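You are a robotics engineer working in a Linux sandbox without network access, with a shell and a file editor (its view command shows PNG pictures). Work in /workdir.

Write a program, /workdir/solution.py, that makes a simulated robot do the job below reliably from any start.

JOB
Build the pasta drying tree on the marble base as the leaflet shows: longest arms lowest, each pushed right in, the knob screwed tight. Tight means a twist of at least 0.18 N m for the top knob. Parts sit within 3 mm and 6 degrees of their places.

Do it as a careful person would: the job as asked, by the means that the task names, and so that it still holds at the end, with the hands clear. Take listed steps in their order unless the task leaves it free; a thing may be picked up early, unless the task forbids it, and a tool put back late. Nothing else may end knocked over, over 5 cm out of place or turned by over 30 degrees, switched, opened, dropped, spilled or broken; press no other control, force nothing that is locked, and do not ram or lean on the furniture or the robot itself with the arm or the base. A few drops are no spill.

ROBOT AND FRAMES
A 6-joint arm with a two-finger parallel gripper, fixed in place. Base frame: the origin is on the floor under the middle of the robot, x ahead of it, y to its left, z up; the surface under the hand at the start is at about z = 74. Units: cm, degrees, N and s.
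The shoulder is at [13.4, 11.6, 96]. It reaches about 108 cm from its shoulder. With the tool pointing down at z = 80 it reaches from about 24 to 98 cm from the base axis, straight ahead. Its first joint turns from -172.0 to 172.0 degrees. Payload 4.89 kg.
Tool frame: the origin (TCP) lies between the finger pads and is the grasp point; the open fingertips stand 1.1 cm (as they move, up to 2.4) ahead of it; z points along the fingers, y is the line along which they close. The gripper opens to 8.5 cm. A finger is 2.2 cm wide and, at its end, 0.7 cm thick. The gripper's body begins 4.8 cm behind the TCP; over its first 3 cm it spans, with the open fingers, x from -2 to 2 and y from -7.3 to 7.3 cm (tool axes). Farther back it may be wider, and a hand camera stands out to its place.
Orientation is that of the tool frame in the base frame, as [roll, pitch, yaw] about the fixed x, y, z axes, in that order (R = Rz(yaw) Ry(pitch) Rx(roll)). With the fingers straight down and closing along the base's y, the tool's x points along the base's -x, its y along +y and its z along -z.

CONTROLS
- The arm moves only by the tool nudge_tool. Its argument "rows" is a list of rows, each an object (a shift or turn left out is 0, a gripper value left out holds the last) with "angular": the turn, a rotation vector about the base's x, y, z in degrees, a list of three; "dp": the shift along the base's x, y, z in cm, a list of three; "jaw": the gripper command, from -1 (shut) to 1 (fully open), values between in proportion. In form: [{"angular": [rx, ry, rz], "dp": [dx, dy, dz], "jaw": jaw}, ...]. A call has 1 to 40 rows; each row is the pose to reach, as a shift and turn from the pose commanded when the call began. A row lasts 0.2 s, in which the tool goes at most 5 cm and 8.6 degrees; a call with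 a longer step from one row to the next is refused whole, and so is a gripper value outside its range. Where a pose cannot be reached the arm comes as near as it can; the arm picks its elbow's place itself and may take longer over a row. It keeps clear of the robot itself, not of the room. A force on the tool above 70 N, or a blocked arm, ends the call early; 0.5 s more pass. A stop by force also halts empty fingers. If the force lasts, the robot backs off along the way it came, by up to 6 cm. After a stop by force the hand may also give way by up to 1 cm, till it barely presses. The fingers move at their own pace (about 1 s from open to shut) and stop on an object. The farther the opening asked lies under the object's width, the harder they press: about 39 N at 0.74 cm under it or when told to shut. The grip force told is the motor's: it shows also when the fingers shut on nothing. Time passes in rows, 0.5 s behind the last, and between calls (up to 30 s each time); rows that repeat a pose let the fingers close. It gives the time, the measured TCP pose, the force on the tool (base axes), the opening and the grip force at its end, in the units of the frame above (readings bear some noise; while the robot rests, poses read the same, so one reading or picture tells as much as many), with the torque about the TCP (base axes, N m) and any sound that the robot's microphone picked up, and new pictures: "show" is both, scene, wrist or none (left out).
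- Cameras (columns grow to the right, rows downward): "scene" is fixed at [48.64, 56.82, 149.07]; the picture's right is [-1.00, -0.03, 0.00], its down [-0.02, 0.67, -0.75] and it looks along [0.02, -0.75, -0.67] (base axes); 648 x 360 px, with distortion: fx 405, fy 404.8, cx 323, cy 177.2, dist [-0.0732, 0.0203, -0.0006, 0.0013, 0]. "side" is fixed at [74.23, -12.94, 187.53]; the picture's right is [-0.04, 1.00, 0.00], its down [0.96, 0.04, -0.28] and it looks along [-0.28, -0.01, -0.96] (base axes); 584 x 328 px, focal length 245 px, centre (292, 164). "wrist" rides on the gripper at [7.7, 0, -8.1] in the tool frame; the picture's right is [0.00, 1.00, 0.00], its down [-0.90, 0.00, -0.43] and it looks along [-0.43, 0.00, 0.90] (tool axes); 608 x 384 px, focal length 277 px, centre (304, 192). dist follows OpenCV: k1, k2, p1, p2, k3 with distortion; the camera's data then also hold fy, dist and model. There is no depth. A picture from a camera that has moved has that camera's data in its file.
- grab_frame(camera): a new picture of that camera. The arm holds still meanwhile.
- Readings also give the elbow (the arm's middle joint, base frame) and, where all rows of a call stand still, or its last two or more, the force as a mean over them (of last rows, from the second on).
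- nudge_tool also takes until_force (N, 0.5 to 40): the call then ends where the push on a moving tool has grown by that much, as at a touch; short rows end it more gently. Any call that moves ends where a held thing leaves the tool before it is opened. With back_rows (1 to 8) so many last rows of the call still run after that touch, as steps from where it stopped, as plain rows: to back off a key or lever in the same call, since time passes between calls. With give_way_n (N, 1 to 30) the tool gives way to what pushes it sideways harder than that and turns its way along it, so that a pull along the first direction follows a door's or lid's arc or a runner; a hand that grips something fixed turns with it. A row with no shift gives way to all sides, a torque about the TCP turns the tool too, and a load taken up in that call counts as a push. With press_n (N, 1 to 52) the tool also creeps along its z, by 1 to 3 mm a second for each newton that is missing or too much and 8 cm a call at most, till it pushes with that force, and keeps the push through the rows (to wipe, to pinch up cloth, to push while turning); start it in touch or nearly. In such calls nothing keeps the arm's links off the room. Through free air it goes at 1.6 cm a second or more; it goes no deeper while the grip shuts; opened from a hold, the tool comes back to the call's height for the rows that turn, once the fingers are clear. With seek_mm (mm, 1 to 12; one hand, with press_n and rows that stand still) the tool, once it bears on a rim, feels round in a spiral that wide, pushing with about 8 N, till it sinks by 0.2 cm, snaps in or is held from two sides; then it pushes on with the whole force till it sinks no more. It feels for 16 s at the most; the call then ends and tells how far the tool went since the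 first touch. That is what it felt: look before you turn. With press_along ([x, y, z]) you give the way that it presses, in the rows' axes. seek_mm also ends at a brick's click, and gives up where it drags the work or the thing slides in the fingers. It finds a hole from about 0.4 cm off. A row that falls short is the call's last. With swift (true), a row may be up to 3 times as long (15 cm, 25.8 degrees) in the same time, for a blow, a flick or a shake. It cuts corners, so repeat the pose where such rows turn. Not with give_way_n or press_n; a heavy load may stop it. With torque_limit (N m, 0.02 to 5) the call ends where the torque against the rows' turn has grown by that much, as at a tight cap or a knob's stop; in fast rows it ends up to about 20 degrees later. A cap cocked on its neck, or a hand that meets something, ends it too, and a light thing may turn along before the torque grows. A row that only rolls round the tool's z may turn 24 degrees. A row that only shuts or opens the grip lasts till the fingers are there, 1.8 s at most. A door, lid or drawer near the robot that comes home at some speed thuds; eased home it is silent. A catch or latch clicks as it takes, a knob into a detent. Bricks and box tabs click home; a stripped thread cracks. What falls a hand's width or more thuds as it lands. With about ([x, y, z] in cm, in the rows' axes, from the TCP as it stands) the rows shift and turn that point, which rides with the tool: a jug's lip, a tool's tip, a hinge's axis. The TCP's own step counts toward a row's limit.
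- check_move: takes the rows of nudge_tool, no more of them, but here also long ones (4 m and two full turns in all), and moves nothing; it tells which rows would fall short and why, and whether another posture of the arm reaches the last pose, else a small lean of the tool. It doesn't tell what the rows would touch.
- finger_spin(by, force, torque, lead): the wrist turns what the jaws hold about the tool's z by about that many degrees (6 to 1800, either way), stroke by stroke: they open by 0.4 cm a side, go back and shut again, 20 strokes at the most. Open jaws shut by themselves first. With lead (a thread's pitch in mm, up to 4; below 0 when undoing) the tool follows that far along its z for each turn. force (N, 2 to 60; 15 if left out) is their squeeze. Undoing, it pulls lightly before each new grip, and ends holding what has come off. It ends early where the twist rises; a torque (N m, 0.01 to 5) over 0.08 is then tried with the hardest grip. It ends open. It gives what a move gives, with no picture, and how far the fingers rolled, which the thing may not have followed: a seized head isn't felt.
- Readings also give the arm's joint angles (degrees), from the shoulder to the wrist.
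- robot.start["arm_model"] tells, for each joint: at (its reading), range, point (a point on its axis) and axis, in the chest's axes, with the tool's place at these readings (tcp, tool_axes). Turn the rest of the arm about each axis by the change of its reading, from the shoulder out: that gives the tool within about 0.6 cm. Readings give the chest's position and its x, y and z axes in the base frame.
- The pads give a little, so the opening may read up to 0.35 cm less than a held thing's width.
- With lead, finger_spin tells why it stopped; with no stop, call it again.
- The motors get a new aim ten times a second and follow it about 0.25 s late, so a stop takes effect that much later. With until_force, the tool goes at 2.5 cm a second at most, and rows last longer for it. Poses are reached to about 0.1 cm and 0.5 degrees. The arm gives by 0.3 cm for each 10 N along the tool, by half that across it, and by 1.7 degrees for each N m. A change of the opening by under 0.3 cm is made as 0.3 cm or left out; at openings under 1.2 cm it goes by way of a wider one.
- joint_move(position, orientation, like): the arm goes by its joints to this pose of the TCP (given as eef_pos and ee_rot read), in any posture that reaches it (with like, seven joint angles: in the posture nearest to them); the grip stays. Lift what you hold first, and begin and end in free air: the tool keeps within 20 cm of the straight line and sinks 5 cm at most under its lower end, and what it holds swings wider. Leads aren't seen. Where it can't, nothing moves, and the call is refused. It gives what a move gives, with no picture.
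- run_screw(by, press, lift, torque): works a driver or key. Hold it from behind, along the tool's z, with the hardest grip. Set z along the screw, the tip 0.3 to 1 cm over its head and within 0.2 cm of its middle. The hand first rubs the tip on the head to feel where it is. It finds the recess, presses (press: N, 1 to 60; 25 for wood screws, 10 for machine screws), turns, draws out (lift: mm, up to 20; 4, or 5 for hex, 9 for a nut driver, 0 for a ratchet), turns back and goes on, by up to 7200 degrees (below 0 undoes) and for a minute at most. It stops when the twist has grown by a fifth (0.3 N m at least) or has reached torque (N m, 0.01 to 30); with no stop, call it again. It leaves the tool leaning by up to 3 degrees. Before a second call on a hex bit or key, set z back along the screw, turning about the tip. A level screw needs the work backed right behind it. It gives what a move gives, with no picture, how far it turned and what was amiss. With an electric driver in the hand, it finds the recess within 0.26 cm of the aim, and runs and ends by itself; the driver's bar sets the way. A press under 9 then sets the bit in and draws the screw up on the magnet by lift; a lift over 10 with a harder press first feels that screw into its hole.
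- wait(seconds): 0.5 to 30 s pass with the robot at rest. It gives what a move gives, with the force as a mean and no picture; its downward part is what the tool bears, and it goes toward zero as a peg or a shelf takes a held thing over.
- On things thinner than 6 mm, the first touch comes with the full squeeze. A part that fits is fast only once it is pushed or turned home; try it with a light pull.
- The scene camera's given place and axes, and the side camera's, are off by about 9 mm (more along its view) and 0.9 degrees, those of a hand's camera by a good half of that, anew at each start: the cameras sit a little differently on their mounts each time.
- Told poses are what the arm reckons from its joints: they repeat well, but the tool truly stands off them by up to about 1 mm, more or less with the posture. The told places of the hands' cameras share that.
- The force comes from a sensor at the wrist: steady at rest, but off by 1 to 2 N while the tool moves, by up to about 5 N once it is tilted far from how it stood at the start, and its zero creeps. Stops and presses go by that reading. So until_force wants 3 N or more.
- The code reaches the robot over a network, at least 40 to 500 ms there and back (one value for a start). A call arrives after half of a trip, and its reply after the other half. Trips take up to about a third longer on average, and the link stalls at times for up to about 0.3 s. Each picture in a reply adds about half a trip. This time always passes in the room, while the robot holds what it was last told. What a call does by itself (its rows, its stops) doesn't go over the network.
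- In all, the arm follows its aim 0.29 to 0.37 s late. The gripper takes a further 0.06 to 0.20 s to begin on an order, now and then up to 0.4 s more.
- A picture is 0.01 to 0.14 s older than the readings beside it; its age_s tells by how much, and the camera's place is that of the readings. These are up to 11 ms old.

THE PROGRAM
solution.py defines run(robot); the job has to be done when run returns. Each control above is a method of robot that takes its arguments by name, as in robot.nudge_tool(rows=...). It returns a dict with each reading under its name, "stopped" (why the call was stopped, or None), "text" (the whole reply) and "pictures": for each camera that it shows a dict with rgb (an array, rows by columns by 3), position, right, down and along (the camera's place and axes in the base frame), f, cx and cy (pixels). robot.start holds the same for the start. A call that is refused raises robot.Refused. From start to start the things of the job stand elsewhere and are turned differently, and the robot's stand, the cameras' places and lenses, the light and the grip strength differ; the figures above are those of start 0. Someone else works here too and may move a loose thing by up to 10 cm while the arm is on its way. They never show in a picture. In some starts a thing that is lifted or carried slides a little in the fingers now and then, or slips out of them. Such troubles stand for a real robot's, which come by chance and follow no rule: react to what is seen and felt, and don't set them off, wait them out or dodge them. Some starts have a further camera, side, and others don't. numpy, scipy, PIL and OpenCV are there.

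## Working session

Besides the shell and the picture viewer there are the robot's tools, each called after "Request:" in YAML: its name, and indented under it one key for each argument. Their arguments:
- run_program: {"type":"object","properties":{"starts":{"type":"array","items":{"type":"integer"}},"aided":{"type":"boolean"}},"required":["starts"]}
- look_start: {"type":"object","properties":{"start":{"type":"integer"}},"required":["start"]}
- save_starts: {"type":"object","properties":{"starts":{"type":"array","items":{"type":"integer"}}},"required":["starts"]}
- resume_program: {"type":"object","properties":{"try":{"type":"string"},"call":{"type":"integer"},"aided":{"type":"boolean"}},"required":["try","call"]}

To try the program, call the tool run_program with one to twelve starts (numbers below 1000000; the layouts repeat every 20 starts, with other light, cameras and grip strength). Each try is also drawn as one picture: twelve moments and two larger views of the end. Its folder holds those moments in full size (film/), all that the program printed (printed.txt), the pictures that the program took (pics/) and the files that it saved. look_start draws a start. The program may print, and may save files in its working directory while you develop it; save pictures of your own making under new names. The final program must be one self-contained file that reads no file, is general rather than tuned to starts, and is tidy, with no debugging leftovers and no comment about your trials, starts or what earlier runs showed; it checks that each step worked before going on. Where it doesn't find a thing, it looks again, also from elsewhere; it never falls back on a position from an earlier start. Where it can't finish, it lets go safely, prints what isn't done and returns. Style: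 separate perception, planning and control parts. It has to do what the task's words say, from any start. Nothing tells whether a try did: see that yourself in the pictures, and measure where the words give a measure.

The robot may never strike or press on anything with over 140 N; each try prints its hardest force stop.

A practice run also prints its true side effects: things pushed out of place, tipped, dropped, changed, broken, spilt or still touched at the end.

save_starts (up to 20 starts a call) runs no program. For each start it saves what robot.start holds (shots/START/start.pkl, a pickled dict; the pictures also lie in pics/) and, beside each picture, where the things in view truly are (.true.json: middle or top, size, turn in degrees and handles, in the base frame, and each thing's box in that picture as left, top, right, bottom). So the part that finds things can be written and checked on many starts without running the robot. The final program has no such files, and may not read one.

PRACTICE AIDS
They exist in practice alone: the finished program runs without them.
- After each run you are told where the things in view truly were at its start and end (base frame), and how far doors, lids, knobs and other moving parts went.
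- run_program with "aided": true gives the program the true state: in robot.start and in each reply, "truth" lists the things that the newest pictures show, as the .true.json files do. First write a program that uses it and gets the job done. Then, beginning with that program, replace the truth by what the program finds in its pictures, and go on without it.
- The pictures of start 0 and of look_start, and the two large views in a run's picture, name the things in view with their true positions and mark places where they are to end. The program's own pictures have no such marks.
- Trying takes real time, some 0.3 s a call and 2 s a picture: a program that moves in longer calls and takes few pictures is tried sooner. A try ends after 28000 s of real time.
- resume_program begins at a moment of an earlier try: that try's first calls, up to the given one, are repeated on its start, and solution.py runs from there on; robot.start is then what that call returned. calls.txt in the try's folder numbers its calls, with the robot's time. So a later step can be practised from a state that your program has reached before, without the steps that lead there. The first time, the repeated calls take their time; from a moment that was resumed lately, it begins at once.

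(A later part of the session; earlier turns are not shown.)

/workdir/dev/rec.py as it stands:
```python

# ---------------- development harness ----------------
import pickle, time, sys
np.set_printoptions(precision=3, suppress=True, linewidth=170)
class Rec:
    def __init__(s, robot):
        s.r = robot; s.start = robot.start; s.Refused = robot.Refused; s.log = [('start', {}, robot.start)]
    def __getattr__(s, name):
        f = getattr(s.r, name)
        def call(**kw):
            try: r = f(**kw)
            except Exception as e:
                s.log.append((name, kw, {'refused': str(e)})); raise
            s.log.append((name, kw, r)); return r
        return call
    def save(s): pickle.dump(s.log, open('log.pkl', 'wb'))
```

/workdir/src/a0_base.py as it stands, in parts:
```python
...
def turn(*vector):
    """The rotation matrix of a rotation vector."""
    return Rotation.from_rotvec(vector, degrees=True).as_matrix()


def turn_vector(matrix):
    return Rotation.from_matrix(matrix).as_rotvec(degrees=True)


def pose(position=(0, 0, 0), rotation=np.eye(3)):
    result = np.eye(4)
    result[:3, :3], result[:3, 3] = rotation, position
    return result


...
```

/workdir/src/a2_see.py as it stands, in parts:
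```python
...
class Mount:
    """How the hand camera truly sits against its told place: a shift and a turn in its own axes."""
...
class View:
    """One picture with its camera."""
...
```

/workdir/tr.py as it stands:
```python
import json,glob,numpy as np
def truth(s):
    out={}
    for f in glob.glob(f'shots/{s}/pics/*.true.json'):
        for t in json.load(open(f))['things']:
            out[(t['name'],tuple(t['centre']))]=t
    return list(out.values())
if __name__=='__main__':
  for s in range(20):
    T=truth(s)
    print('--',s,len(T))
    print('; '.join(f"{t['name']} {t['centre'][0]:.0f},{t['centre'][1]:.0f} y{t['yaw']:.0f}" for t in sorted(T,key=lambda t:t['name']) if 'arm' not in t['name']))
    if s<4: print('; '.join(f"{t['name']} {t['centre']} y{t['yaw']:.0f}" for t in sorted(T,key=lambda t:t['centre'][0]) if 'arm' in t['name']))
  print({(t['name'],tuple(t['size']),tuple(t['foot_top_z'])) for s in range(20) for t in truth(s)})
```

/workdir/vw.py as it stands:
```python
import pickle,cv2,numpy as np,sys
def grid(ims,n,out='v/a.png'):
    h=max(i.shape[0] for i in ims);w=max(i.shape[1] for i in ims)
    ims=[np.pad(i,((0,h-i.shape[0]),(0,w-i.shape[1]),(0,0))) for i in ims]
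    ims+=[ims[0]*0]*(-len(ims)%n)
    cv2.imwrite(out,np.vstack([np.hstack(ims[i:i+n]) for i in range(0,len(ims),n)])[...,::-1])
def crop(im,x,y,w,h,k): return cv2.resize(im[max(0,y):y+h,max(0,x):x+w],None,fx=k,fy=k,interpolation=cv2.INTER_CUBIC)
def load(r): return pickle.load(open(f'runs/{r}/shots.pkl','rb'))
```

Request:
run_program:
  starts: [0,1,2,4,5,7,10,11,13,15,16,18]
  aided: true

```text
start 0: the program ran to its end; ended at 86 s after 42 calls; force stops 0; side effects: none; picture: runs/014_start0/film.png
truly, at the start (base frame, cm): marble base middle [57.3, -23.8, 88.0], turned -136.0 degrees; long sleeve middle [15.4, -61.5, 79.0], turned -179.0 degrees; pale hub middle [75.7, -11.9, 75.2], turned 151.0 degrees; long arm middle [77.2, 9.7, 76.1], turned -60.0 degrees; long arm middle [28.3, -35.0, 76.1], turned -18.0 degrees; long arm middle [66.1, 3.3, 76.1], turned -60.0 degrees; long arm middle [26.3, -41.1, 76.1], turned -18.0 degrees; short sleeve middle [23.6, -58.0, 75.8], turned 81.0 degrees; dark hub middle [51.0, -9.3, 75.2], turned -33.0 degrees; medium arm middle [71.6, 6.5, 76.1], turned -60.0 degrees; medium arm middle [24.3, -47.1, 76.1], turned -18.0 degrees; medium arm middle [29.4, -32.0, 76.1], turned -18.0 degrees; medium arm middle [68.9, 4.9, 76.1], turned -60.0 degrees; short sleeve middle [62.0, -40.6, 75.8], turned 151.0 degrees; pale hub middle [94.3, -18.7, 75.2], turned -37.0 degrees; short arm middle [63.3, 1.7, 76.1], turned -60.0 degrees
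truly, at the end (base frame, cm): marble base middle [57.3, -23.8, 88.0], turned -136.0 degrees; long sleeve middle [15.4, -61.5, 79.0], turned -179.0 degrees; pale hub middle [75.7, -11.9, 75.2], turned 151.0 degrees; long arm middle [77.2, 9.7, 76.1], turned -60.0 degrees; long arm middle [28.3, -35.0, 76.1], turned -18.0 degrees; long arm middle [66.1, 3.3, 76.1], turned -60.0 degrees; long arm middle [26.3, -41.1, 76.1], turned -18.0 degrees; short sleeve middle [23.6, -58.0, 75.8], turned 81.0 degrees; dark hub middle [51.0, -9.3, 75.2], turned -33.0 degrees; medium arm middle [71.6, 6.5, 76.1], turned -60.0 degrees; medium arm middle [24.3, -47.1, 76.1], turned -18.0 degrees; medium arm middle [29.4, -32.0, 76.1], turned -18.0 degrees; medium arm middle [68.9, 4.9, 76.1], turned -60.0 degrees; short sleeve middle [62.0, -40.6, 75.8], turned 151.0 degrees; pale hub middle [94.3, -18.7, 75.2], turned -37.0 degrees; short arm middle [63.3, 1.7, 76.1], turned -60.0 degrees
0 2 0.0024766921997070312
[ 0.014 -0.009 -0.012 -0.181  0.019 -0.065]
1 2 0.0015261173248291016
[ 0.034  0.028  0.024  0.203  0.012 -0.19 ]
2 2 0.0015778541564941406
[-0.044 -0.016  0.004 -0.196 -0.082  0.022]
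3 2 0.003175020217895508
[ 0.026 -0.067 -0.025 -0.014 -0.044  0.033]
4 2 0.004435062408447266
[-0.052 -0.025 -0.009  0.223  0.235  0.251]
5 2 0.001767873764038086
[-0.015 -0.002  0.014  0.053  0.045 -0.064]
6 2 0.002173900604248047
[ 0.004 -0.011 -0.02  -0.024 -0.144 -0.101]
7 2 0.0016219615936279297
[ 0.01   0.004  0.054 -0.279  0.07   0.14 ]
[ 0.028  0.003 -0.013  0.358 -0.105  0.01 ]
[ 0.026  0.068 -0.037 -0.196  0.165 -0.089]
[-0.022  0.039 -0.006 -0.233 -0.217 -0.126]
[-0.003  0.063 -0.04   0.133 -0.196  0.169]
[-0.008  0.007  0.039 -0.071  0.337  0.085]
[ 0.028  0.037  0.035  0.24  -0.185 -0.278]
[-0.085  0.009 -0.062  0.001  0.218  0.336]
[ 0.093 -0.009 -0.022 -0.045 -0.247 -0.109]

start 1: the program ran to its end; ended at 76 s after 42 calls; force stops 0; side effects: none; picture: runs/014_start1/film.png
truly, at the start (base frame, cm): marble base middle [65.1, -32.1, 88.0], turned 149.0 degrees; long sleeve middle [31.1, -83.1, 79.0], turned 92.0 degrees; pale hub middle [90.6, -31.7, 75.2], turned 87.0 degrees; long arm middle [83.0, -1.9, 76.1], turned -41.0 degrees; long arm middle [38.1, -55.7, 76.1], turned -17.0 degrees; long arm middle [74.6, -11.6, 76.1], turned -41.0 degrees; long arm middle [36.3, -61.8, 76.1], turned -17.0 degrees; short sleeve middle [17.9, -65.2, 75.8], turned 139.0 degrees; dark hub middle [73.2, -47.1, 75.2], turned -13.0 degrees; medium arm middle [78.8, -6.8, 76.1], turned -41.0 degrees; medium arm middle [34.4, -67.9, 76.1], turned -17.0 degrees; medium arm middle [39.1, -52.6, 76.1], turned -17.0 degrees; medium arm middle [76.7, -9.2, 76.1], turned -41.0 degrees; short sleeve middle [57.6, -45.1, 75.8], turned 44.0 degrees; pale hub middle [90.0, 3.5, 75.2], turned -125.0 degrees; short arm middle [72.5, -14.0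, 76.1], turned -41.0 degrees
truly, at the end (base frame, cm): marble base middle [65.1, -32.1, 88.0], turned 149.0 degrees; long sleeve middle [31.1, -83.1, 79.0], turned 92.0 degrees; pale hub middle [90.6, -31.7, 75.2], turned 87.0 degrees; long arm middle [83.0, -1.9, 76.1], turned -41.0 degrees; long arm middle [38.1, -55.7, 76.1], turned -17.0 degrees; long arm middle [74.6, -11.6, 76.1], turned -41.0 degrees; long arm middle [36.3, -61.8, 76.1], turned -17.0 degrees; short sleeve middle [17.9, -65.2, 75.8], turned 139.0 degrees; dark hub middle [73.2, -47.1, 75.2], turned -13.0 degrees; medium arm middle [78.8, -6.8, 76.1], turned -41.0 degrees; medium arm middle [34.4, -67.9, 76.1], turned -17.0 degrees; medium arm middle [39.1, -52.6, 76.1], turned -17.0 degrees; medium arm middle [76.7, -9.2, 76.1], turned -41.0 degrees; short sleeve middle [57.6, -45.1, 75.8], turned 44.0 degrees; pale hub middle [90.0, 3.5, 75.2], turned -125.0 degrees; short arm middle [72.5, -14.0, 76.1], turned -41.0 degrees
0 2 0.0038046836853027344
[ 0.012  0.017 -0.013 -0.048  0.013  0.081]
1 2 0.004173994064331055
[ 0.01  -0.015  0.004  0.054  0.063  0.071]
2 2 0.0021262168884277344
[-0.03  -0.     0.004  0.067 -0.231 -0.114]
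3 2 0.0019233226776123047
[ 0.016 -0.033 -0.002 -0.157  0.114 -0.214]
4 2 0.004833221435546875
[ 0.023 -0.027 -0.014  0.013  0.078  0.081]
5 2 0.0019860267639160156
[-0.061 -0.024 -0.007  0.041  0.168  0.161]
6 2 0.0010955333709716797
[ 0.038  0.061  0.017  0.096 -0.423 -0.106]
7 2 0.0016651153564453125
[ 0.009 -0.037 -0.023 -0.231  0.352  0.012]
[ 0.064 -0.024  0.045 -0.063  0.11   0.144]
[ 0.004  0.048 -0.057  0.308 -0.159 -0.036]
[-0.017  0.006  0.005 -0.271  0.079 -0.245]
[ 0.003  0.035 -0.002  0.077 -0.436  0.224]
[ 0.013 -0.028  0.016  0.149  0.022  0.083]
[ 0.011  0.019 -0.019 -0.075  0.349 -0.036]
[-0.076  0.001 -0.026 -0.072 -0.153 -0.009]
[ 0.027  0.02   0.029 -0.008  0.071 -0.027]

start 2: the program ran to its end; ended at 80 s after 42 calls; force stops 0; side effects: none; picture: runs/014_start2/film.png
truly, at the start (base frame, cm): marble base middle [71.6, -30.3, 88.0], turned -135.0 degrees; long sleeve middle [46.4, -40.3, 79.0], turned -40.0 degrees; pale hub middle [108.6, -26.9, 75.2], turned 55.0 degrees; long arm middle [94.3, -7.5, 76.1], turned -56.0 degrees; long arm middle [36.7, -49.6, 76.1], turned -47.0 degrees; long arm middle [83.7, -14.7, 76.1], turned -56.0 degrees; long arm middle [32.0, -53.9, 76.1], turned -47.0 degrees; short sleeve middle [54.3, -37.6, 75.8], turned 22.0 degrees; dark hub middle [95.9, -33.4, 75.2], turned 108.0 degrees; medium arm middle [89.0, -11.1, 76.1], turned -56.0 degrees; medium arm middle [27.3, -58.3, 76.1], turned -47.0 degrees; medium arm middle [39.1, -47.4, 76.1], turned -47.0 degrees; medium arm middle [86.4, -12.9, 76.1], turned -56.0 degrees; short sleeve middle [40.4, -36.6, 75.8], turned -27.0 degrees; pale hub middle [97.8, 7.4, 75.2], turned 127.0 degrees; short arm middle [81.1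, -16.5, 76.1], turned -56.0 degrees
truly, at the end (base frame, cm): marble base middle [71.6, -30.3, 88.0], turned -135.0 degrees; long sleeve middle [46.4, -40.3, 79.0], turned -40.0 degrees; pale hub middle [108.6, -26.9, 75.2], turned 55.0 degrees; long arm middle [94.3, -7.5, 76.1], turned -56.0 degrees; long arm middle [36.7, -49.6, 76.1], turned -47.0 degrees; long arm middle [83.7, -14.7, 76.1], turned -56.0 degrees; long arm middle [32.0, -53.9, 76.1], turned -47.0 degrees; short sleeve middle [54.3, -37.6, 75.8], turned 22.0 degrees; dark hub middle [95.9, -33.4, 75.2], turned 108.0 degrees; medium arm middle [89.0, -11.1, 76.1], turned -56.0 degrees; medium arm middle [27.3, -58.3, 76.1], turned -47.0 degrees; medium arm middle [39.1, -47.4, 76.1], turned -47.0 degrees; medium arm middle [86.4, -12.9, 76.1], turned -56.0 degrees; short sleeve middle [40.4, -36.6, 75.8], turned -27.0 degrees; pale hub middle [97.8, 7.4, 75.2], turned 127.0 degrees; short arm middle [81.1, -16.5, 76.1], turned -56.0 degrees
0 2 0.0021910667419433594
[-0.051  0.009 -0.055  0.004  0.077  0.251]
1 2 0.0015366077423095703
[ 0.008  0.068 -0.016  0.179 -0.305 -0.09 ]
2 2 0.0015404224395751953
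[-0.02  -0.034  0.009  0.012  0.112 -0.252]
3 2 0.002221822738647461
[-0.016 -0.028  0.021 -0.182  0.122  0.255]
4 2 0.014533042907714844
[-0.066 -0.013  0.005  0.162 -0.016 -0.14 ]
5 2 0.0022344589233398438
[ 0.046 -0.02   0.007 -0.313  0.231  0.111]
6 2 0.0015349388122558594
[-0.019  0.073 -0.015  0.455 -0.171  0.008]
7 2 0.002156496047973633
[ 0.018 -0.023  0.039 -0.193  0.005  0.137]
[ 0.044  0.017 -0.096 -0.137  0.054  0.092]
[-0.062  0.023  0.028  0.049 -0.29  -0.248]
[ 0.088 -0.096 -0.007 -0.319  0.159  0.065]
[ 0.044  0.131  0.016  0.069 -0.028 -0.061]
[-0.032 -0.038 -0.045  0.312  0.237 -0.049]
[ 0.007  0.038  0.089  0.081 -0.339  0.046]
[-0.006  0.008 -0.042 -0.258  0.191 -0.024]
[ 0.01  -0.06   0.017 -0.011  0.086  0.345]

start 4: the program ran to its end; ended at 86 s after 42 calls; force stops 0; side effects: none; picture: runs/014_start4/film.png
truly, at the start (base frame, cm): marble base middle [49.9, -26.9, 88.0], turned -123.0 degrees; long sleeve middle [37.1, -36.7, 79.0], turned 55.0 degrees; pale hub middle [56.3, -9.6, 75.2], turned 27.0 degrees; long arm middle [71.2, 9.0, 76.1], turned -47.0 degrees; long arm middle [26.7, -45.6, 76.1], turned -35.0 degrees; long arm middle [61.8, 0.3, 76.1], turned -47.0 degrees; long arm middle [23.0, -50.8, 76.1], turned -35.0 degrees; short sleeve middle [4.7, -53.2, 75.8], turned 134.0 degrees; dark hub middle [83.1, 1.9, 75.2], turned -174.0 degrees; medium arm middle [66.5, 4.7, 76.1], turned -47.0 degrees; medium arm middle [19.4, -56.1, 76.1], turned -35.0 degrees; medium arm middle [28.6, -43.0, 76.1], turned -35.0 degrees; medium arm middle [64.1, 2.5, 76.1], turned -47.0 degrees; short sleeve middle [30.8, -29.6, 75.8], turned -151.0 degrees; pale hub middle [76.2, 15.5, 75.2], turned -34.0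 degrees; short arm middle [59.4, -1.8, 76.1], turned -47.0 degrees
truly, at the end (base frame, cm): marble base middle [49.9, -26.9, 88.0], turned -123.0 degrees; long sleeve middle [37.1, -36.7, 79.0], turned 55.0 degrees; pale hub middle [56.3, -9.6, 75.2], turned 27.0 degrees; long arm middle [71.2, 9.0, 76.1], turned -47.0 degrees; long arm middle [26.7, -45.6, 76.1], turned -35.0 degrees; long arm middle [61.8, 0.3, 76.1], turned -47.0 degrees; long arm middle [23.0, -50.8, 76.1], turned -35.0 degrees; short sleeve middle [4.7, -53.2, 75.8], turned 134.0 degrees; dark hub middle [83.1, 1.9, 75.2], turned -174.0 degrees; medium arm middle [66.5, 4.7, 76.1], turned -47.0 degrees; medium arm middle [19.4, -56.1, 76.1], turned -35.0 degrees; medium arm middle [28.6, -43.0, 76.1], turned -35.0 degrees; medium arm middle [64.1, 2.5, 76.1], turned -47.0 degrees; short sleeve middle [30.8, -29.6, 75.8], turned -151.0 degrees; pale hub middle [76.2, 15.5, 75.2], turned -34.0 degrees; short arm middle [59.4, -1.8, 76.1], turned -47.0 degrees
0 2 0.001359701156616211
[-0.017  0.009 -0.07   0.067 -0.18   0.024]
1 2 0.00189208984375
[ 0.04   0.008  0.013 -0.064  0.211  0.023]
2 2 0.007578849792480469
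[-0.031 -0.006  0.051  0.08  -0.174 -0.025]
3 2 0.0021026134490966797
[ 0.012  0.006 -0.069 -0.017  0.188 -0.072]
4 2 0.005799293518066406
[-0.082  0.036  0.065 -0.002  0.12  -0.216]
5 2 0.0014557838439941406
[ 0.081 -0.036  0.031 -0.098 -0.046  0.399]
6 2 0.002999544143676758
[-0.042 -0.01  -0.02   0.104 -0.226 -0.239]
7 2 0.007325172424316406
[-0.034  0.056 -0.014  0.045  0.023  0.061]
[-0.053 -0.006 -0.028 -0.042 -0.111 -0.103]
[ 0.002  0.058 -0.032 -0.17   0.147  0.11 ]
[-0.017 -0.056  0.019 -0.218 -0.131 -0.158]
[ 0.008  0.045 -0.001  0.161  0.266  0.142]
[ 0.005 -0.018  0.009  0.076  0.142  0.066]
[ 0.042  0.045  0.033  0.06  -0.288  0.162]
[-0.073 -0.048 -0.105  0.186  0.071  0.071]
[ 0.019  0.033  0.016  0.03  -0.126 -0.361]

start 5: the program ran to its end; ended at 79 s after 42 calls; force stops 0; side effects: none; picture: runs/014_start5/film.png
truly, at the start (base frame, cm): marble base middle [61.9, -34.2, 88.0], turned -146.0 degrees; long sleeve middle [41.4, -70.0, 79.0], turned 74.0 degrees; pale hub middle [71.8, -19.4, 75.2], turned 22.0 degrees; long arm middle [102.5, -8.4, 76.1], turned -73.0 degrees; long arm middle [42.3, -46.8, 76.1], turned -43.0 degrees; long arm middle [90.2, -12.0, 76.1], turned -73.0 degrees; long arm middle [38.0, -51.5, 76.1], turned -43.0 degrees; short sleeve middle [52.8, -59.9, 75.8], turned 114.0 degrees; dark hub middle [89.7, -29.3, 75.2], turned 165.0 degrees; medium arm middle [96.3, -10.2, 76.1], turned -73.0 degrees; medium arm middle [33.6, -56.3, 76.1], turned -43.0 degrees; medium arm middle [44.5, -44.5, 76.1], turned -43.0 degrees; medium arm middle [93.3, -11.1, 76.1], turned -73.0 degrees; short sleeve middle [70.6, -47.5, 75.8], turned -137.0 degrees; pale hub middle [109.5, 0.1, 75.2],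 turned 62.0 degrees; short arm middle [87.1, -12.9, 76.1], turned -73.0 degrees
truly, at the end (base frame, cm): marble base middle [61.9, -34.2, 88.0], turned -146.0 degrees; long sleeve middle [41.4, -70.0, 79.0], turned 74.0 degrees; pale hub middle [71.8, -19.4, 75.2], turned 22.0 degrees; long arm middle [102.5, -8.4, 76.1], turned -73.0 degrees; long arm middle [42.3, -46.8, 76.1], turned -43.0 degrees; long arm middle [90.2, -12.0, 76.1], turned -73.0 degrees; long arm middle [38.0, -51.5, 76.1], turned -43.0 degrees; short sleeve middle [52.8, -59.9, 75.8], turned 114.0 degrees; dark hub middle [89.7, -29.3, 75.2], turned 165.0 degrees; medium arm middle [96.3, -10.2, 76.1], turned -73.0 degrees; medium arm middle [33.6, -56.3, 76.1], turned -43.0 degrees; medium arm middle [44.5, -44.5, 76.1], turned -43.0 degrees; medium arm middle [93.3, -11.1, 76.1], turned -73.0 degrees; short sleeve middle [70.6, -47.5, 75.8], turned -137.0 degrees; pale hub middle [109.5, 0.1, 75.2], turned 62.0 degrees; short arm middle [87.1, -12.9, 76.1], turned -73.0 degrees
0 2 0.0025682449340820312
[ 0.001  0.     0.021  0.046 -0.033  0.181]
1 2 0.0018856525421142578
[ 0.007  0.027  0.011  0.069 -0.105  0.112]
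2 2 0.0016710758209228516
[ 0.007 -0.034  0.001 -0.24   0.04  -0.399]
3 2 0.0019826889038085938
[-0.056  0.046 -0.011  0.041  0.118  0.007]
4 2 0.004434823989868164
[-0.011  0.042 -0.067  0.299 -0.269  0.021]
5 2 0.002103567123413086
[-0.009  0.036  0.047 -0.104  0.044  0.367]
6 2 0.005242347717285156
[-0.034  0.006 -0.033 -0.056 -0.063 -0.139]
7 2 0.006825685501098633
[ 0.047 -0.016  0.026 -0.067  0.218 -0.196]
[ 0.017  0.027  0.023 -0.163  0.127  0.236]
[ 0.006 -0.031 -0.034  0.148  0.199 -0.332]
[ 0.015  0.064  0.026  0.027 -0.033 -0.031]
[-0.017 -0.023 -0.04  -0.003 -0.396  0.359]
[ 0.039  0.04  -0.003  0.156  0.144 -0.059]
[-0.066  0.027 -0.014 -0.092 -0.118 -0.08 ]
[-0.092 -0.024 -0.033 -0.316 -0.16  -0.055]
[ 0.01   0.003 -0.001  0.215  0.251 -0.162]

start 7: the program ran to its end; ended at 74 s after 42 calls; force stops 0; side effects: none; picture: runs/014_start7/film.png
truly, at the start (base frame, cm): marble base middle [49.6, -38.1, 88.0], turned 33.0 degrees; long sleeve middle [30.0, -75.1, 79.0], turned 71.0 degrees; pale hub middle [68.7, -23.8, 75.2], turned -95.0 degrees; long arm middle [83.3, -3.1, 76.1], turned -37.0 degrees; long arm middle [32.6, -48.2, 76.1], turned -40.0 degrees; long arm middle [75.5, -13.2, 76.1], turned -37.0 degrees; long arm middle [28.6, -53.2, 76.1], turned -40.0 degrees; short sleeve middle [35.9, -65.6, 75.8], turned -156.0 degrees; dark hub middle [68.3, -50.0, 75.2], turned 41.0 degrees; medium arm middle [79.4, -8.2, 76.1], turned -37.0 degrees; medium arm middle [24.5, -58.1, 76.1], turned -40.0 degrees; medium arm middle [34.7, -45.8, 76.1], turned -40.0 degrees; medium arm middle [77.5, -10.7, 76.1], turned -37.0 degrees; short sleeve middle [17.4, -63.5, 75.8], turned 151.0 degrees; pale hub middle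 [82.2, -43.1, 75.2], turned 46.0 degrees; short arm middle [73.6, -15.8, 76.1], turned -37.0 degrees
truly, at the end (base frame, cm): marble base middle [49.6, -38.1, 88.0], turned 33.0 degrees; long sleeve middle [30.0, -75.1, 79.0], turned 71.0 degrees; pale hub middle [68.7, -23.8, 75.2], turned -95.0 degrees; long arm middle [83.3, -3.1, 76.1], turned -37.0 degrees; long arm middle [32.6, -48.2, 76.1], turned -40.0 degrees; long arm middle [75.5, -13.2, 76.1], turned -37.0 degrees; long arm middle [28.6, -53.2, 76.1], turned -40.0 degrees; short sleeve middle [35.9, -65.6, 75.8], turned -156.0 degrees; dark hub middle [68.3, -50.0, 75.2], turned 41.0 degrees; medium arm middle [79.4, -8.2, 76.1], turned -37.0 degrees; medium arm middle [24.5, -58.1, 76.1], turned -40.0 degrees; medium arm middle [34.7, -45.8, 76.1], turned -40.0 degrees; medium arm middle [77.5, -10.7, 76.1], turned -37.0 degrees; short sleeve middle [17.4, -63.5, 75.8], turned 151.0 degrees; pale hub middle [82.2, -43.1, 75.2], turned 46.0 degrees; short arm middle [73.6, -15.8, 76.1], turned -37.0 degrees
0 2 0.0012555122375488281
[ 0.014  0.009 -0.03   0.018 -0.06  -0.125]
1 2 0.0013916492462158203
[0.01  0.024 0.007 0.043 0.009 0.033]
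2 2 0.0048372745513916016
[-0.004 -0.006  0.058 -0.086  0.044  0.16 ]
3 2 0.0015363693237304688
[-0.031 -0.049 -0.037  0.008  0.206 -0.115]
4 2 0.004271745681762695
[-0.032 -0.041  0.006 -0.001 -0.205  0.156]
5 2 0.0018117427825927734
[ 0.017  0.02   0.011  0.052  0.144 -0.101]
6 2 0.0017399787902832031
[ 0.014  0.025 -0.033 -0.03  -0.194  0.139]
7 2 0.0042724609375
[-0.009 -0.015  0.026  0.021 -0.17   0.006]
[ 0.03  -0.009 -0.017 -0.018  0.339 -0.169]
[ 0.041  0.058 -0.051 -0.245 -0.05   0.021]
[ 0.018  0.029  0.063  0.364  0.058 -0.105]
[-0.017  0.039 -0.057 -0.242 -0.196 -0.005]
[-0.016  0.007 -0.015  0.14   0.028  0.134]
[ 0.024  0.029  0.018 -0.294 -0.171 -0.261]
[-0.037 -0.031 -0.044  0.208  0.082  0.196]
[-0.013  0.021 -0.008 -0.021 -0.044 -0.222]

start 10: the program ran to its end; ended at 74 s after 42 calls; force stops 0; side effects: none; picture: runs/014_start10/film.png
truly, at the start (base frame, cm): marble base middle [52.4, -46.9, 88.0], turned -29.0 degrees; long sleeve middle [34.1, -50.3, 79.0], turned -130.0 degrees; pale hub middle [79.3, -59.3, 75.2], turned -155.0 degrees; long arm middle [88.5, -8.9, 76.1], turned -37.0 degrees; long arm middle [31.7, -62.9, 76.1], turned -32.0 degrees; long arm middle [80.7, -19.1, 76.1], turned -37.0 degrees; long arm middle [28.2, -68.3, 76.1], turned -32.0 degrees; short sleeve middle [48.4, -65.9, 75.8], turned -158.0 degrees; dark hub middle [67.9, -29.4, 75.2], turned -180.0 degrees; medium arm middle [84.6, -14.0, 76.1], turned -37.0 degrees; medium arm middle [24.8, -73.7, 76.1], turned -32.0 degrees; medium arm middle [33.4, -60.2, 76.1], turned -32.0 degrees; medium arm middle [82.7, -16.5, 76.1], turned -37.0 degrees; short sleeve middle [38.1, -79.9, 75.8], turned -61.0 degrees; pale hub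 middle [88.6, -31.1, 75.2], turned 75.0 degrees; short arm middle [78.8, -21.6, 76.1], turned -37.0 degrees
truly, at the end (base frame, cm): marble base middle [52.4, -46.9, 88.0], turned -29.0 degrees; long sleeve middle [34.1, -50.3, 79.0], turned -130.0 degrees; pale hub middle [79.3, -59.3, 75.2], turned -155.0 degrees; long arm middle [88.5, -8.9, 76.1], turned -37.0 degrees; long arm middle [31.7, -62.9, 76.1], turned -32.0 degrees; long arm middle [80.7, -19.1, 76.1], turned -37.0 degrees; long arm middle [28.2, -68.3, 76.1], turned -32.0 degrees; short sleeve middle [48.4, -65.9, 75.8], turned -158.0 degrees; dark hub middle [67.9, -29.4, 75.2], turned -180.0 degrees; medium arm middle [84.6, -14.0, 76.1], turned -37.0 degrees; medium arm middle [24.8, -73.7, 76.1], turned -32.0 degrees; medium arm middle [33.4, -60.2, 76.1], turned -32.0 degrees; medium arm middle [82.7, -16.5, 76.1], turned -37.0 degrees; short sleeve middle [38.1, -79.9, 75.8], turned -61.0 degrees; pale hub middle [88.6, -31.1, 75.2], turned 75.0 degrees; short arm middle [78.8, -21.6, 76.1], turned -37.0 degrees
0 2 0.0021486282348632812
[ 0.026  0.051 -0.011  0.007  0.102 -0.132]
1 2 0.0014917850494384766
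[ 0.018 -0.066  0.002  0.138  0.003  0.205]
2 2 0.0018658638000488281
[ 0.021  0.045  0.072 -0.155 -0.205 -0.074]
3 2 0.003460407257080078
[-0.011 -0.079 -0.022  0.077  0.096 -0.024]
4 2 0.005634784698486328
[-0.085 -0.035 -0.034  0.148  0.066  0.022]
5 2 0.0025506019592285156
[ 0.032 -0.005  0.006  0.158  0.049  0.016]
6 2 0.001033782958984375
[ 0.057 -0.012 -0.033 -0.464 -0.205 -0.036]
7 2 0.0016067028045654297
[-0.023 -0.031  0.077  0.2    0.189 -0.041]
[ 0.019 -0.056 -0.053  0.006 -0.053  0.144]
[ 0.049  0.027  0.    -0.052 -0.163 -0.105]
[ 0.013  0.049 -0.03  -0.18   0.061 -0.089]
[-0.044 -0.012  0.04   0.205  0.214  0.194]
[ 0.021  0.024  0.021 -0.098  0.063 -0.381]
[ 0.04  -0.026 -0.045  0.063 -0.197  0.014]
[-0.056  0.079 -0.039  0.072 -0.07   0.322]
[ 0.023  0.002 -0.055 -0.109  0.222 -0.037]

start 11: the program ran to its end; ended at 79 s after 42 calls; force stops 0; side effects: none; picture: runs/014_start11/film.png
truly, at the start (base frame, cm): marble base middle [65.7, -29.8, 88.0], turned 46.0 degrees; long sleeve middle [56.0, -38.4, 79.0], turned 72.0 degrees; pale hub middle [90.6, -24.1, 75.2], turned 146.0 degrees; long arm middle [80.8, -3.9, 76.1], turned -19.0 degrees; long arm middle [40.3, -51.5, 76.1], turned -50.0 degrees; long arm middle [76.7, -16.1, 76.1], turned -19.0 degrees; long arm middle [35.4, -55.6, 76.1], turned -50.0 degrees; short sleeve middle [45.6, -41.7, 75.8], turned 175.0 degrees; dark hub middle [82.9, -42.8, 75.2], turned 66.0 degrees; medium arm middle [78.8, -10.0, 76.1], turned -19.0 degrees; medium arm middle [30.5, -59.7, 76.1], turned -50.0 degrees; medium arm middle [42.7, -49.4, 76.1], turned -50.0 degrees; medium arm middle [77.8, -13.0, 76.1], turned -19.0 degrees; short sleeve middle [75.5, -39.4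, 75.8], turned 120.0 degrees; pale hub middle [105.5, -1.0, 75.2], turned 7.0 degrees; short arm middle [75.7, -19.1, 76.1], turned -19.0 degrees
truly, at the end (base frame, cm): marble base middle [65.7, -29.8, 88.0], turned 46.0 degrees; long sleeve middle [56.0, -38.4, 79.0], turned 72.0 degrees; pale hub middle [90.6, -24.1, 75.2], turned 146.0 degrees; long arm middle [80.8, -3.9, 76.1], turned -19.0 degrees; long arm middle [40.3, -51.5, 76.1], turned -50.0 degrees; long arm middle [76.7, -16.1, 76.1], turned -19.0 degrees; long arm middle [35.4, -55.6, 76.1], turned -50.0 degrees; short sleeve middle [45.6, -41.7, 75.8], turned 175.0 degrees; dark hub middle [82.9, -42.8, 75.2], turned 66.0 degrees; medium arm middle [78.8, -10.0, 76.1], turned -19.0 degrees; medium arm middle [30.5, -59.7, 76.1], turned -50.0 degrees; medium arm middle [42.7, -49.4, 76.1], turned -50.0 degrees; medium arm middle [77.8, -13.0, 76.1], turned -19.0 degrees; short sleeve middle [75.5, -39.4, 75.8], turned 120.0 degrees; pale hub middle [105.5, -1.0, 75.2], turned 7.0 degrees; short arm middle [75.7, -19.1, 76.1], turned -19.0 degrees
0 2 0.0025000572204589844
[-0.005  0.026 -0.001 -0.108 -0.027  0.001]
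1 2 0.0018055438995361328
[ 0.03   0.027  0.008  0.232  0.022 -0.116]
2 2 0.0015211105346679688
[-0.076  0.052 -0.033 -0.156  0.153  0.071]
3 2 0.0019419193267822266
[ 0.056 -0.036  0.043 -0.163  0.153  0.109]
4 2 0.005145549774169922
[-0.007  0.016 -0.007  0.303 -0.4   -0.341]
5 2 0.0018622875213623047
[ 0.026 -0.083  0.014 -0.209  0.149  0.28 ]
6 2 0.0012624263763427734
[-0.002  0.05  -0.026 -0.1   -0.122 -0.294]
7 2 0.002002716064453125
[ 0.029  0.005 -0.043  0.152  0.086  0.183]
[ 0.092 -0.01   0.023  0.109  0.155  0.406]
[-0.057  0.035  0.023 -0.296  0.039 -0.392]
[ 0.042  0.023 -0.047  0.294 -0.088 -0.187]
[-0.011  0.021  0.029 -0.046 -0.183  0.273]
[ 0.049  0.02  -0.044 -0.037  0.118  0.064]
[-0.056  0.101  0.025 -0.157  0.111 -0.177]
[-0.069 -0.023 -0.012  0.222 -0.165  0.143]
[-0.001  0.005 -0.049  0.055 -0.035 -0.124]

start 13: the program ran to its end; ended at 80 s after 42 calls; force stops 0; side effects: none; picture: runs/014_start13/film.png
truly, at the start (base frame, cm): marble base middle [55.6, -48.0, 88.0], turned -141.0 degrees; long sleeve middle [15.4, -65.9, 79.0], turned -88.0 degrees; pale hub middle [90.8, -39.4, 75.2], turned -162.0 degrees; long arm middle [72.6, -17.9, 76.1], turned -11.0 degrees; long arm middle [30.4, -52.6, 76.1], turned -52.0 degrees; long arm middle [70.1, -30.5, 76.1], turned -11.0 degrees; long arm middle [25.3, -56.5, 76.1], turned -52.0 degrees; short sleeve middle [33.6, -73.8, 75.8], turned 158.0 degrees; dark hub middle [79.0, -38.0, 75.2], turned -45.0 degrees; medium arm middle [71.3, -24.2, 76.1], turned -11.0 degrees; medium arm middle [20.3, -60.5, 76.1], turned -52.0 degrees; medium arm middle [32.9, -50.7, 76.1], turned -52.0 degrees; medium arm middle [70.7, -27.3, 76.1], turned -11.0 degrees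; short sleeve middle [26.6, -69.4, 75.8], turned 43.0 degrees; pale hub middle [75.5, -58.0, 75.2], turned -148.0 degrees; short arm middle [69.5, -33.6, 76.1], turned -11.0 degrees
truly, at the end (base frame, cm): marble base middle [55.6, -48.0, 88.0], turned -141.0 degrees; long sleeve middle [15.4, -65.9, 79.0], turned -88.0 degrees; pale hub middle [90.8, -39.4, 75.2], turned -162.0 degrees; long arm middle [72.6, -17.9, 76.1], turned -11.0 degrees; long arm middle [30.4, -52.6, 76.1], turned -52.0 degrees; long arm middle [70.1, -30.5, 76.1], turned -11.0 degrees; long arm middle [25.3, -56.5, 76.1], turned -52.0 degrees; short sleeve middle [33.6, -73.8, 75.8], turned 158.0 degrees; dark hub middle [79.0, -38.0, 75.2], turned -45.0 degrees; medium arm middle [71.3, -24.2, 76.1], turned -11.0 degrees; medium arm middle [20.3, -60.5, 76.1], turned -52.0 degrees; medium arm middle [32.9, -50.7, 76.1], turned -52.0 degrees; medium arm middle [70.7, -27.3, 76.1], turned -11.0 degrees; short sleeve middle [26.6, -69.4, 75.8], turned 43.0 degrees; pale hub middle [75.5, -58.0, 75.2], turned -148.0 degrees; short arm middle [69.5, -33.6, 76.1], turned -11.0 degrees
0 2 0.0016889572143554688
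[ 0.073  0.038  0.038 -0.25   0.156  0.072]
1 2 0.0016574859619140625
[-0.061 -0.073 -0.011  0.009 -0.19   0.022]
2 2 0.001772165298461914
[ 0.073 -0.001  0.014  0.204  0.122 -0.143]
3 2 0.0048029422760009766
[-0.027 -0.02   0.026 -0.21   0.095 -0.071]
4 2 0.004356861114501953
[ 0.022 -0.016 -0.064  0.288 -0.217  0.284]
5 2 0.0021507740020751953
[-0.052 -0.052 -0.001 -0.256 -0.219  0.165]
6 2 0.0012280941009521484
[ 0.033  0.017  0.018  0.292  0.251 -0.286]
7 2 0.004711627960205078
[-0.018  0.016  0.011  0.028  0.126  0.241]
[ 0.039 -0.102  0.017 -0.282 -0.266 -0.061]
[-0.002  0.083 -0.054  0.075  0.304 -0.047]
[ 0.014 -0.05   0.031 -0.074 -0.122 -0.088]
[ 0.03   0.012 -0.05   0.177  0.099  0.051]
[ 0.015 -0.014 -0.013  0.009 -0.185  0.12 ]
[ 0.08   0.016  0.024 -0.085 -0.262 -0.398]
[-0.025  0.05  -0.102 -0.283  0.254  0.24 ]
[-0.012  0.011  0.044  0.156  0.038 -0.03 ]

start 15: the program ran to its end; ended at 79 s after 42 calls; force stops 0; side effects: none; picture: runs/014_start15/film.png
truly, at the start (base frame, cm): marble base middle [65.5, -31.3, 88.0], turned -113.0 degrees; long sleeve middle [12.9, -58.1, 79.0], turned 49.0 degrees; pale hub middle [56.6, -16.9, 75.2], turned 55.0 degrees; long arm middle [83.6, 2.6, 76.1], turned -54.0 degrees; long arm middle [28.7, -46.5, 76.1], turned -45.0 degrees; long arm middle [73.3, -4.8, 76.1], turned -54.0 degrees; long arm middle [24.3, -51.0, 76.1], turned -45.0 degrees; short sleeve middle [18.3, -68.2, 75.8], turned 111.0 degrees; dark hub middle [101.1, -6.9, 75.2], turned -66.0 degrees; medium arm middle [78.5, -1.1, 76.1], turned -54.0 degrees; medium arm middle [19.8, -55.6, 76.1], turned -45.0 degrees; medium arm middle [31.0, -44.2, 76.1], turned -45.0 degrees; medium arm middle [75.9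, -3.0, 76.1], turned -54.0 degrees; short sleeve middle [45.4, -30.5, 75.8], turned 114.0 degrees; pale hub middle [89.0, -26.3, 75.2], turned 151.0 degrees; short arm middle [70.7, -6.7, 76.1], turned -54.0 degrees
truly, at the end (base frame, cm): marble base middle [65.5, -31.3, 88.0], turned -113.0 degrees; long sleeve middle [12.9, -58.1, 79.0], turned 49.0 degrees; pale hub middle [56.6, -16.9, 75.2], turned 55.0 degrees; long arm middle [83.6, 2.6, 76.1], turned -54.0 degrees; long arm middle [28.7, -46.5, 76.1], turned -45.0 degrees; long arm middle [73.3, -4.8, 76.1], turned -54.0 degrees; long arm middle [24.3, -51.0, 76.1], turned -45.0 degrees; short sleeve middle [18.3, -68.2, 75.8], turned 111.0 degrees; dark hub middle [101.1, -6.9, 75.2], turned -66.0 degrees; medium arm middle [78.5, -1.1, 76.1], turned -54.0 degrees; medium arm middle [19.8, -55.6, 76.1], turned -45.0 degrees; medium arm middle [31.0, -44.2, 76.1], turned -45.0 degrees; medium arm middle [75.9, -3.0, 76.1], turned -54.0 degrees; short sleeve middle [45.4, -30.5, 75.8], turned 114.0 degrees; pale hub middle [89.0, -26.3, 75.2], turned 151.0 degrees; short arm middle [70.7, -6.7, 76.1], turned -54.0 degrees
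0 2 0.002340078353881836
[ 0.035  0.01   0.007 -0.082  0.16  -0.015]
1 2 0.0013937950134277344
[-0.005  0.038 -0.05  -0.06  -0.391 -0.051]
2 2 0.001725912094116211
[-0.039 -0.014  0.056  0.124  0.121  0.035]
3 2 0.00183868408203125
[-0.016 -0.039 -0.021  0.139  0.121  0.003]
4 2 0.0048291683197021484
[-0.062  0.054 -0.007 -0.1   -0.149 -0.083]
5 2 0.007706165313720703
[ 0.061 -0.051  0.018 -0.128  0.09   0.123]
6 2 0.0012402534484863281
[-0.02   0.056 -0.062  0.33   0.03  -0.171]
7 2 0.004617452621459961
[ 0.007 -0.072  0.025 -0.12   0.101 -0.014]
[ 0.031 -0.03  -0.02  -0.286  0.035  0.199]
[ 0.03   0.03  -0.025 -0.015  0.062 -0.094]
[ 0.02   0.025  0.093  0.156 -0.007 -0.142]
[-0.028  0.051 -0.04   0.102 -0.073 -0.007]
[-0.054 -0.033 -0.032 -0.169 -0.078  0.084]
[ 0.051  0.007  0.047 -0.192  0.034 -0.117]
[-0.03   0.034 -0.049  0.277 -0.308  0.403]
[ 0.005 -0.006  0.019 -0.019  0.167 -0.366]

start 16: the program ran to its end; ended at 74 s after 42 calls; force stops 0; side effects: none; picture: runs/014_start16/film.png
truly, at the start (base frame, cm): marble base middle [61.5, -44.4, 88.0], turned 47.0 degrees; long sleeve middle [32.0, -80.9, 79.0], turned 103.0 degrees; pale hub middle [74.6, -59.6, 75.2], turned 70.0 degrees; long arm middle [83.4, -7.1, 76.1], turned -31.0 degrees; long arm middle [37.3, -54.1, 76.1], turned -36.0 degrees; long arm middle [76.9, -18.1, 76.1], turned -31.0 degrees; long arm middle [33.5, -59.3, 76.1], turned -36.0 degrees; short sleeve middle [48.0, -38.8, 75.8], turned -21.0 degrees; dark hub middle [68.8, -27.6, 75.2], turned 143.0 degrees; medium arm middle [80.1, -12.6, 76.1], turned -31.0 degrees; medium arm middle [29.7, -64.5, 76.1], turned -36.0 degrees; medium arm middle [39.2, -51.5, 76.1], turned -36.0 degrees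; medium arm middle [78.5, -15.4, 76.1], turned -31.0 degrees; short sleeve middle [50.3, -52.3, 75.8], turned 128.0 degrees; pale hub middle [86.8, -36.4, 75.2], turned 132.0 degrees; short arm middle [75.2, -20.9, 76.1], turned -31.0 degrees
truly, at the end (base frame, cm): marble base middle [61.5, -44.4, 88.0], turned 47.0 degrees; long sleeve middle [32.0, -80.9, 79.0], turned 103.0 degrees; pale hub middle [74.6, -59.6, 75.2], turned 70.0 degrees; long arm middle [83.4, -7.1, 76.1], turned -31.0 degrees; long arm middle [37.3, -54.1, 76.1], turned -36.0 degrees; long arm middle [76.9, -18.1, 76.1], turned -31.0 degrees; long arm middle [33.5, -59.3, 76.1], turned -36.0 degrees; short sleeve middle [48.0, -38.8, 75.8], turned -21.0 degrees; dark hub middle [68.8, -27.6, 75.2], turned 143.0 degrees; medium arm middle [80.1, -12.6, 76.1], turned -31.0 degrees; medium arm middle [29.7, -64.5, 76.1], turned -36.0 degrees; medium arm middle [39.2, -51.5, 76.1], turned -36.0 degrees; medium arm middle [78.5, -15.4, 76.1], turned -31.0 degrees; short sleeve middle [50.3, -52.3, 75.8], turned 128.0 degrees; pale hub middle [86.8, -36.4, 75.2], turned 132.0 degrees; short arm middle [75.2, -20.9, 76.1], turned -31.0 degrees
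0 2 0.0018849372863769531
[ 0.052  0.004 -0.02   0.023  0.26  -0.081]
1 2 0.0017054080963134766
[-0.026 -0.013 -0.04   0.049 -0.312  0.033]
2 2 0.0015404224395751953
[-0.03   0.026  0.066 -0.168  0.081  0.105]
3 2 0.001993417739868164
[ 0.019 -0.026 -0.044  0.145  0.     0.026]
4 2 0.004370450973510742
[-0.022  0.028 -0.005  0.006  0.089 -0.393]
5 2 0.002564668655395508
[-0.048 -0.002 -0.022 -0.121 -0.127  0.165]
6 2 0.001386404037475586
[ 0.042 -0.006  0.071  0.18  -0.043 -0.155]
7 2 0.0016965866088867188
[-0.007  0.006 -0.013 -0.068  0.17   0.426]
[ 0.009 -0.003 -0.    -0.182 -0.184 -0.097]
[-0.011  0.019 -0.056 -0.051  0.046 -0.028]
[ 0.002 -0.011  0.052  0.09  -0.089  0.113]
[ 0.047  0.095 -0.048  0.039 -0.023 -0.447]
[-0.065  0.015  0.054  0.003 -0.037  0.192]
[-0.065 -0.021 -0.023  0.115  0.061  0.049]
[-0.024  0.022 -0.024  0.021  0.286  0.109]
[-0.085 -0.059 -0.017 -0.065 -0.187 -0.126]

start 18: the program ran to its end; ended at 76 s after 42 calls; force stops 0; side effects: none; picture: runs/014_start18/film.png
truly, at the start (base frame, cm): marble base middle [55.0, -42.0, 88.0], turned -141.0 degrees; long sleeve middle [41.5, -48.7, 79.0], turned -54.0 degrees; pale hub middle [78.3, -41.4, 75.2], turned 150.0 degrees; long arm middle [76.7, -6.2, 76.1], turned -45.0 degrees; long arm middle [24.2, -53.2, 76.1], turned -36.0 degrees; long arm middle [67.7, -15.2, 76.1], turned -45.0 degrees; long arm middle [20.5, -58.4, 76.1], turned -36.0 degrees; short sleeve middle [15.7, -72.2, 75.8], turned -11.0 degrees; dark hub middle [46.7, -28.5, 75.2], turned 165.0 degrees; medium arm middle [72.2, -10.7, 76.1], turned -45.0 degrees; medium arm middle [16.7, -63.6, 76.1], turned -36.0 degrees; medium arm middle [26.1, -50.6, 76.1], turned -36.0 degrees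; medium arm middle [69.9, -12.9, 76.1], turned -45.0 degrees; short sleeve middle [45.6, -52.2, 75.8], turned -152.0 degrees; pale hub middle [86.1, -3.3, 75.2], turned -20.0 degrees; short arm middle [65.4, -17.5, 76.1], turned -45.0 degrees
truly, at the end (base frame, cm): marble base middle [55.0, -42.0, 88.0], turned -141.0 degrees; long sleeve middle [41.5, -48.7, 79.0], turned -54.0 degrees; pale hub middle [78.3, -41.4, 75.2], turned 150.0 degrees; long arm middle [76.7, -6.2, 76.1], turned -45.0 degrees; long arm middle [24.2, -53.2, 76.1], turned -36.0 degrees; long arm middle [67.7, -15.2, 76.1], turned -45.0 degrees; long arm middle [20.5, -58.4, 76.1], turned -36.0 degrees; short sleeve middle [15.7, -72.2, 75.8], turned -11.0 degrees; dark hub middle [46.7, -28.5, 75.2], turned 165.0 degrees; medium arm middle [72.2, -10.7, 76.1], turned -45.0 degrees; medium arm middle [16.7, -63.6, 76.1], turned -36.0 degrees; medium arm middle [26.1, -50.6, 76.1], turned -36.0 degrees; medium arm middle [69.9, -12.9, 76.1], turned -45.0 degrees; short sleeve middle [45.6, -52.2, 75.8], turned -152.0 degrees; pale hub middle [86.1, -3.3, 75.2], turned -20.0 degrees; short arm middle [65.4, -17.5, 76.1], turned -45.0 degrees
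0 2 0.0023920536041259766
[-0.027  0.04  -0.014 -0.053  0.221  0.236]
1 2 0.0015721321105957031
[ 0.038  0.027 -0.004 -0.127 -0.283 -0.183]
2 2 0.0019481182098388672
[-0.017 -0.034 -0.005  0.276  0.073 -0.238]
3 2 0.001802682876586914
[-0.037 -0.026  0.023 -0.243  0.206  0.129]
4 2 0.0046269893646240234
[-0.063 -0.002 -0.044  0.28  -0.103  0.014]
5 2 0.001657247543334961
[ 0.042  0.048  0.016 -0.262 -0.097  0.01 ]
6 2 0.0010919570922851562
[-0.071 -0.044  0.03   0.162  0.086  0.057]
7 2 0.0021266937255859375
[ 0.066  0.02  -0.046 -0.092 -0.161 -0.074]
[ 0.028  0.029 -0.003  0.013  0.296  0.086]
[-0.024 -0.033  0.023  0.097 -0.298  0.1  ]
[ 0.042  0.025  0.023 -0.248  0.178 -0.3  ]
[-0.019 -0.04  -0.041  0.052 -0.003  0.005]
[ 0.063  0.048 -0.016  0.303 -0.108  0.004]
[-0.014  0.027  0.007 -0.079  0.148  0.249]
[-0.001 -0.042 -0.041 -0.124 -0.101 -0.23 ]
[-0.017  0.022 -0.025  0.129 -0.132  0.093]
```

```bash
ls /workdir/runs
```

```text
002_start5
003_start0
004_start0
005_start0
006_start0
007_start0
008_start0
009_start0
010_start0
011_start0
012_start0
013_start3
014_start0
014_start1
014_start10
014_start11
014_start13
014_start15
014_start16
014_start18
014_start2
014_start4
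014_start5
014_start7
```

```bash
cd /workdir
cat > env.py <<'E'
import glob,pickle,time,sys,os
for f in sorted(glob.glob('/workdir/src/a*.py')): exec(compile(open(f).read(),f,'exec'))
from vw import grid,crop
from tr import truth
np.set_printoptions(precision=3,suppress=True,linewidth=170)
def getlog(r): return pickle.load(open(f'/workdir/runs/{r}/log.pkl','rb'))
def views(r,mount=None):
    mount=mount or Mount()
    return [View(x['pictures']['wrist'],mount,x['grip_width']) for n,k,x in getlog(r)[1:] if 'wrist' in (x.get('pictures') or {})]
ST=[0,1,2,4,5,7,10,11,13,15,16,18]
E
cat > t.py <<'E'
from env import *
L=getlog('014_start0')
def mp(r): return pose(r['eef_pos'],Rotation.from_euler('xyz',r['ee_rot'],degrees=True).as_matrix())
C=View(L[0][2]['pictures']['wrist']).tool
for n,k,r in L[1:]:
    row=k['rows'][-1];C=pose(C[:3,3]+row.get('dp',0),turn(*row.get('angular',[0,0,0]))@C[:3,:3])
    def d(T): return np.r_[(T-C)[:3,3],turn_vector(T[:3,:3]@C[:3,:3].T)]
    print(len(k['rows']),d(mp(r)), d(View(r['pictures']['wrist']).tool) if r.get('pictures') else '')
grid([views(f'014_start{s}')[i].rgb for s in (1,5,11,18) for i in (1,3,5)],3)
E
python t.py | tail -32
```

```text
14 [-0.016  0.04   0.008  0.01  -0.1   -0.133] 
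1 [-0.006  0.04   0.008  0.01  -0.1   -0.133] [-0.004  0.005  0.032  0.001 -0.134 -0.096]
7 [-0.015  0.034  0.003  0.138 -0.093  0.031] 
1 [-0.015  0.044  0.003  0.138 -0.093  0.031] [-0.015  0.003  0.015  0.096 -0.157 -0.02 ]
8 [-0.032  0.021  0.026 -0.061  0.02   0.055] 
1 [-0.032  0.021  0.026  0.036  0.02   0.08 ] [-0.015  0.014  0.035 -0.013 -0.036  0.072]
6 [-0.031 -0.017  0.036 -0.332 -0.024 -0.206] 
1 [-0.021 -0.007 -0.024 -0.207  0.037 -0.08 ] [ 0.005  0.002 -0.014 -0.269 -0.015 -0.135]
20 [ 0.012  0.046  0.019  0.079  0.178 -0.019] 
19 [ 0.006 -0.004 -0.009  0.089  0.031 -0.083] 
1 [ 0.006 -0.014  0.001  0.089  0.031 -0.083] [ 0.014 -0.028 -0.011  0.017 -0.05  -0.101]
8 [-0.082 -0.002  0.004 -0.006  0.169 -0.044] 
1 [-0.082  0.008  0.004 -0.006  0.169  0.056] [-0.063 -0.019  0.015 -0.08   0.178  0.05 ]
8 [-0.054  0.001  0.01   0.288 -0.032  0.207] 
1 [-0.054  0.011  0.02   0.288 -0.032  0.207] [-0.045  0.02   0.027  0.277 -0.05   0.248]
8 [-0.008  0.054  0.053 -0.1   -0.294  0.002] 
1 [-0.008  0.054  0.043 -0.1   -0.294  0.002] [ 0.     0.066  0.066 -0.082 -0.313  0.044]
8 [-0.038  0.059  0.002 -0.053 -0.305 -0.036] 
1 [-0.038  0.059  0.002 -0.053 -0.305 -0.036] [-0.001  0.043  0.032 -0.019 -0.319 -0.014]
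8 [-0.039  0.036 -0.022  0.038  0.124  0.139] 
1 [-0.029  0.036 -0.032  0.038  0.124  0.139] [ 0.023  0.012 -0.011 -0.01   0.095  0.167]
2 [-0.019  0.026  0.058 -0.026  0.003  0.174] 
17 [-0.03   0.005  0.039  0.079 -0.154 -0.148] 
3 [-0.038  0.008 -0.001  0.122 -0.064 -0.149] 
1 [-0.048  0.038 -0.041  0.079 -0.154 -0.148] [-0.069  0.044 -0.053  0.066 -0.166 -0.124]
3 [-0.051  0.057  0.027  0.146  0.127 -0.122] 
3 [-0.064 -0.006 -0.023  0.1    0.148 -0.109] 
3 [-0.013  0.038 -0.023  0.096  0.26  -0.195] 
1 [-0.033  0.038  0.007  0.1    0.148 -0.109] [-0.04   0.04   0.038  0.063  0.107 -0.108]
3 [-0.055  0.09  -0.002  0.018  0.128 -0.006] 
1 [-0.045  0.08  -0.002  0.014  0.24  -0.093] 
1 [-0.045  0.08  -0.002  0.014  0.24  -0.093] [-0.055  0.075  0.002 -0.033  0.18  -0.092]
```

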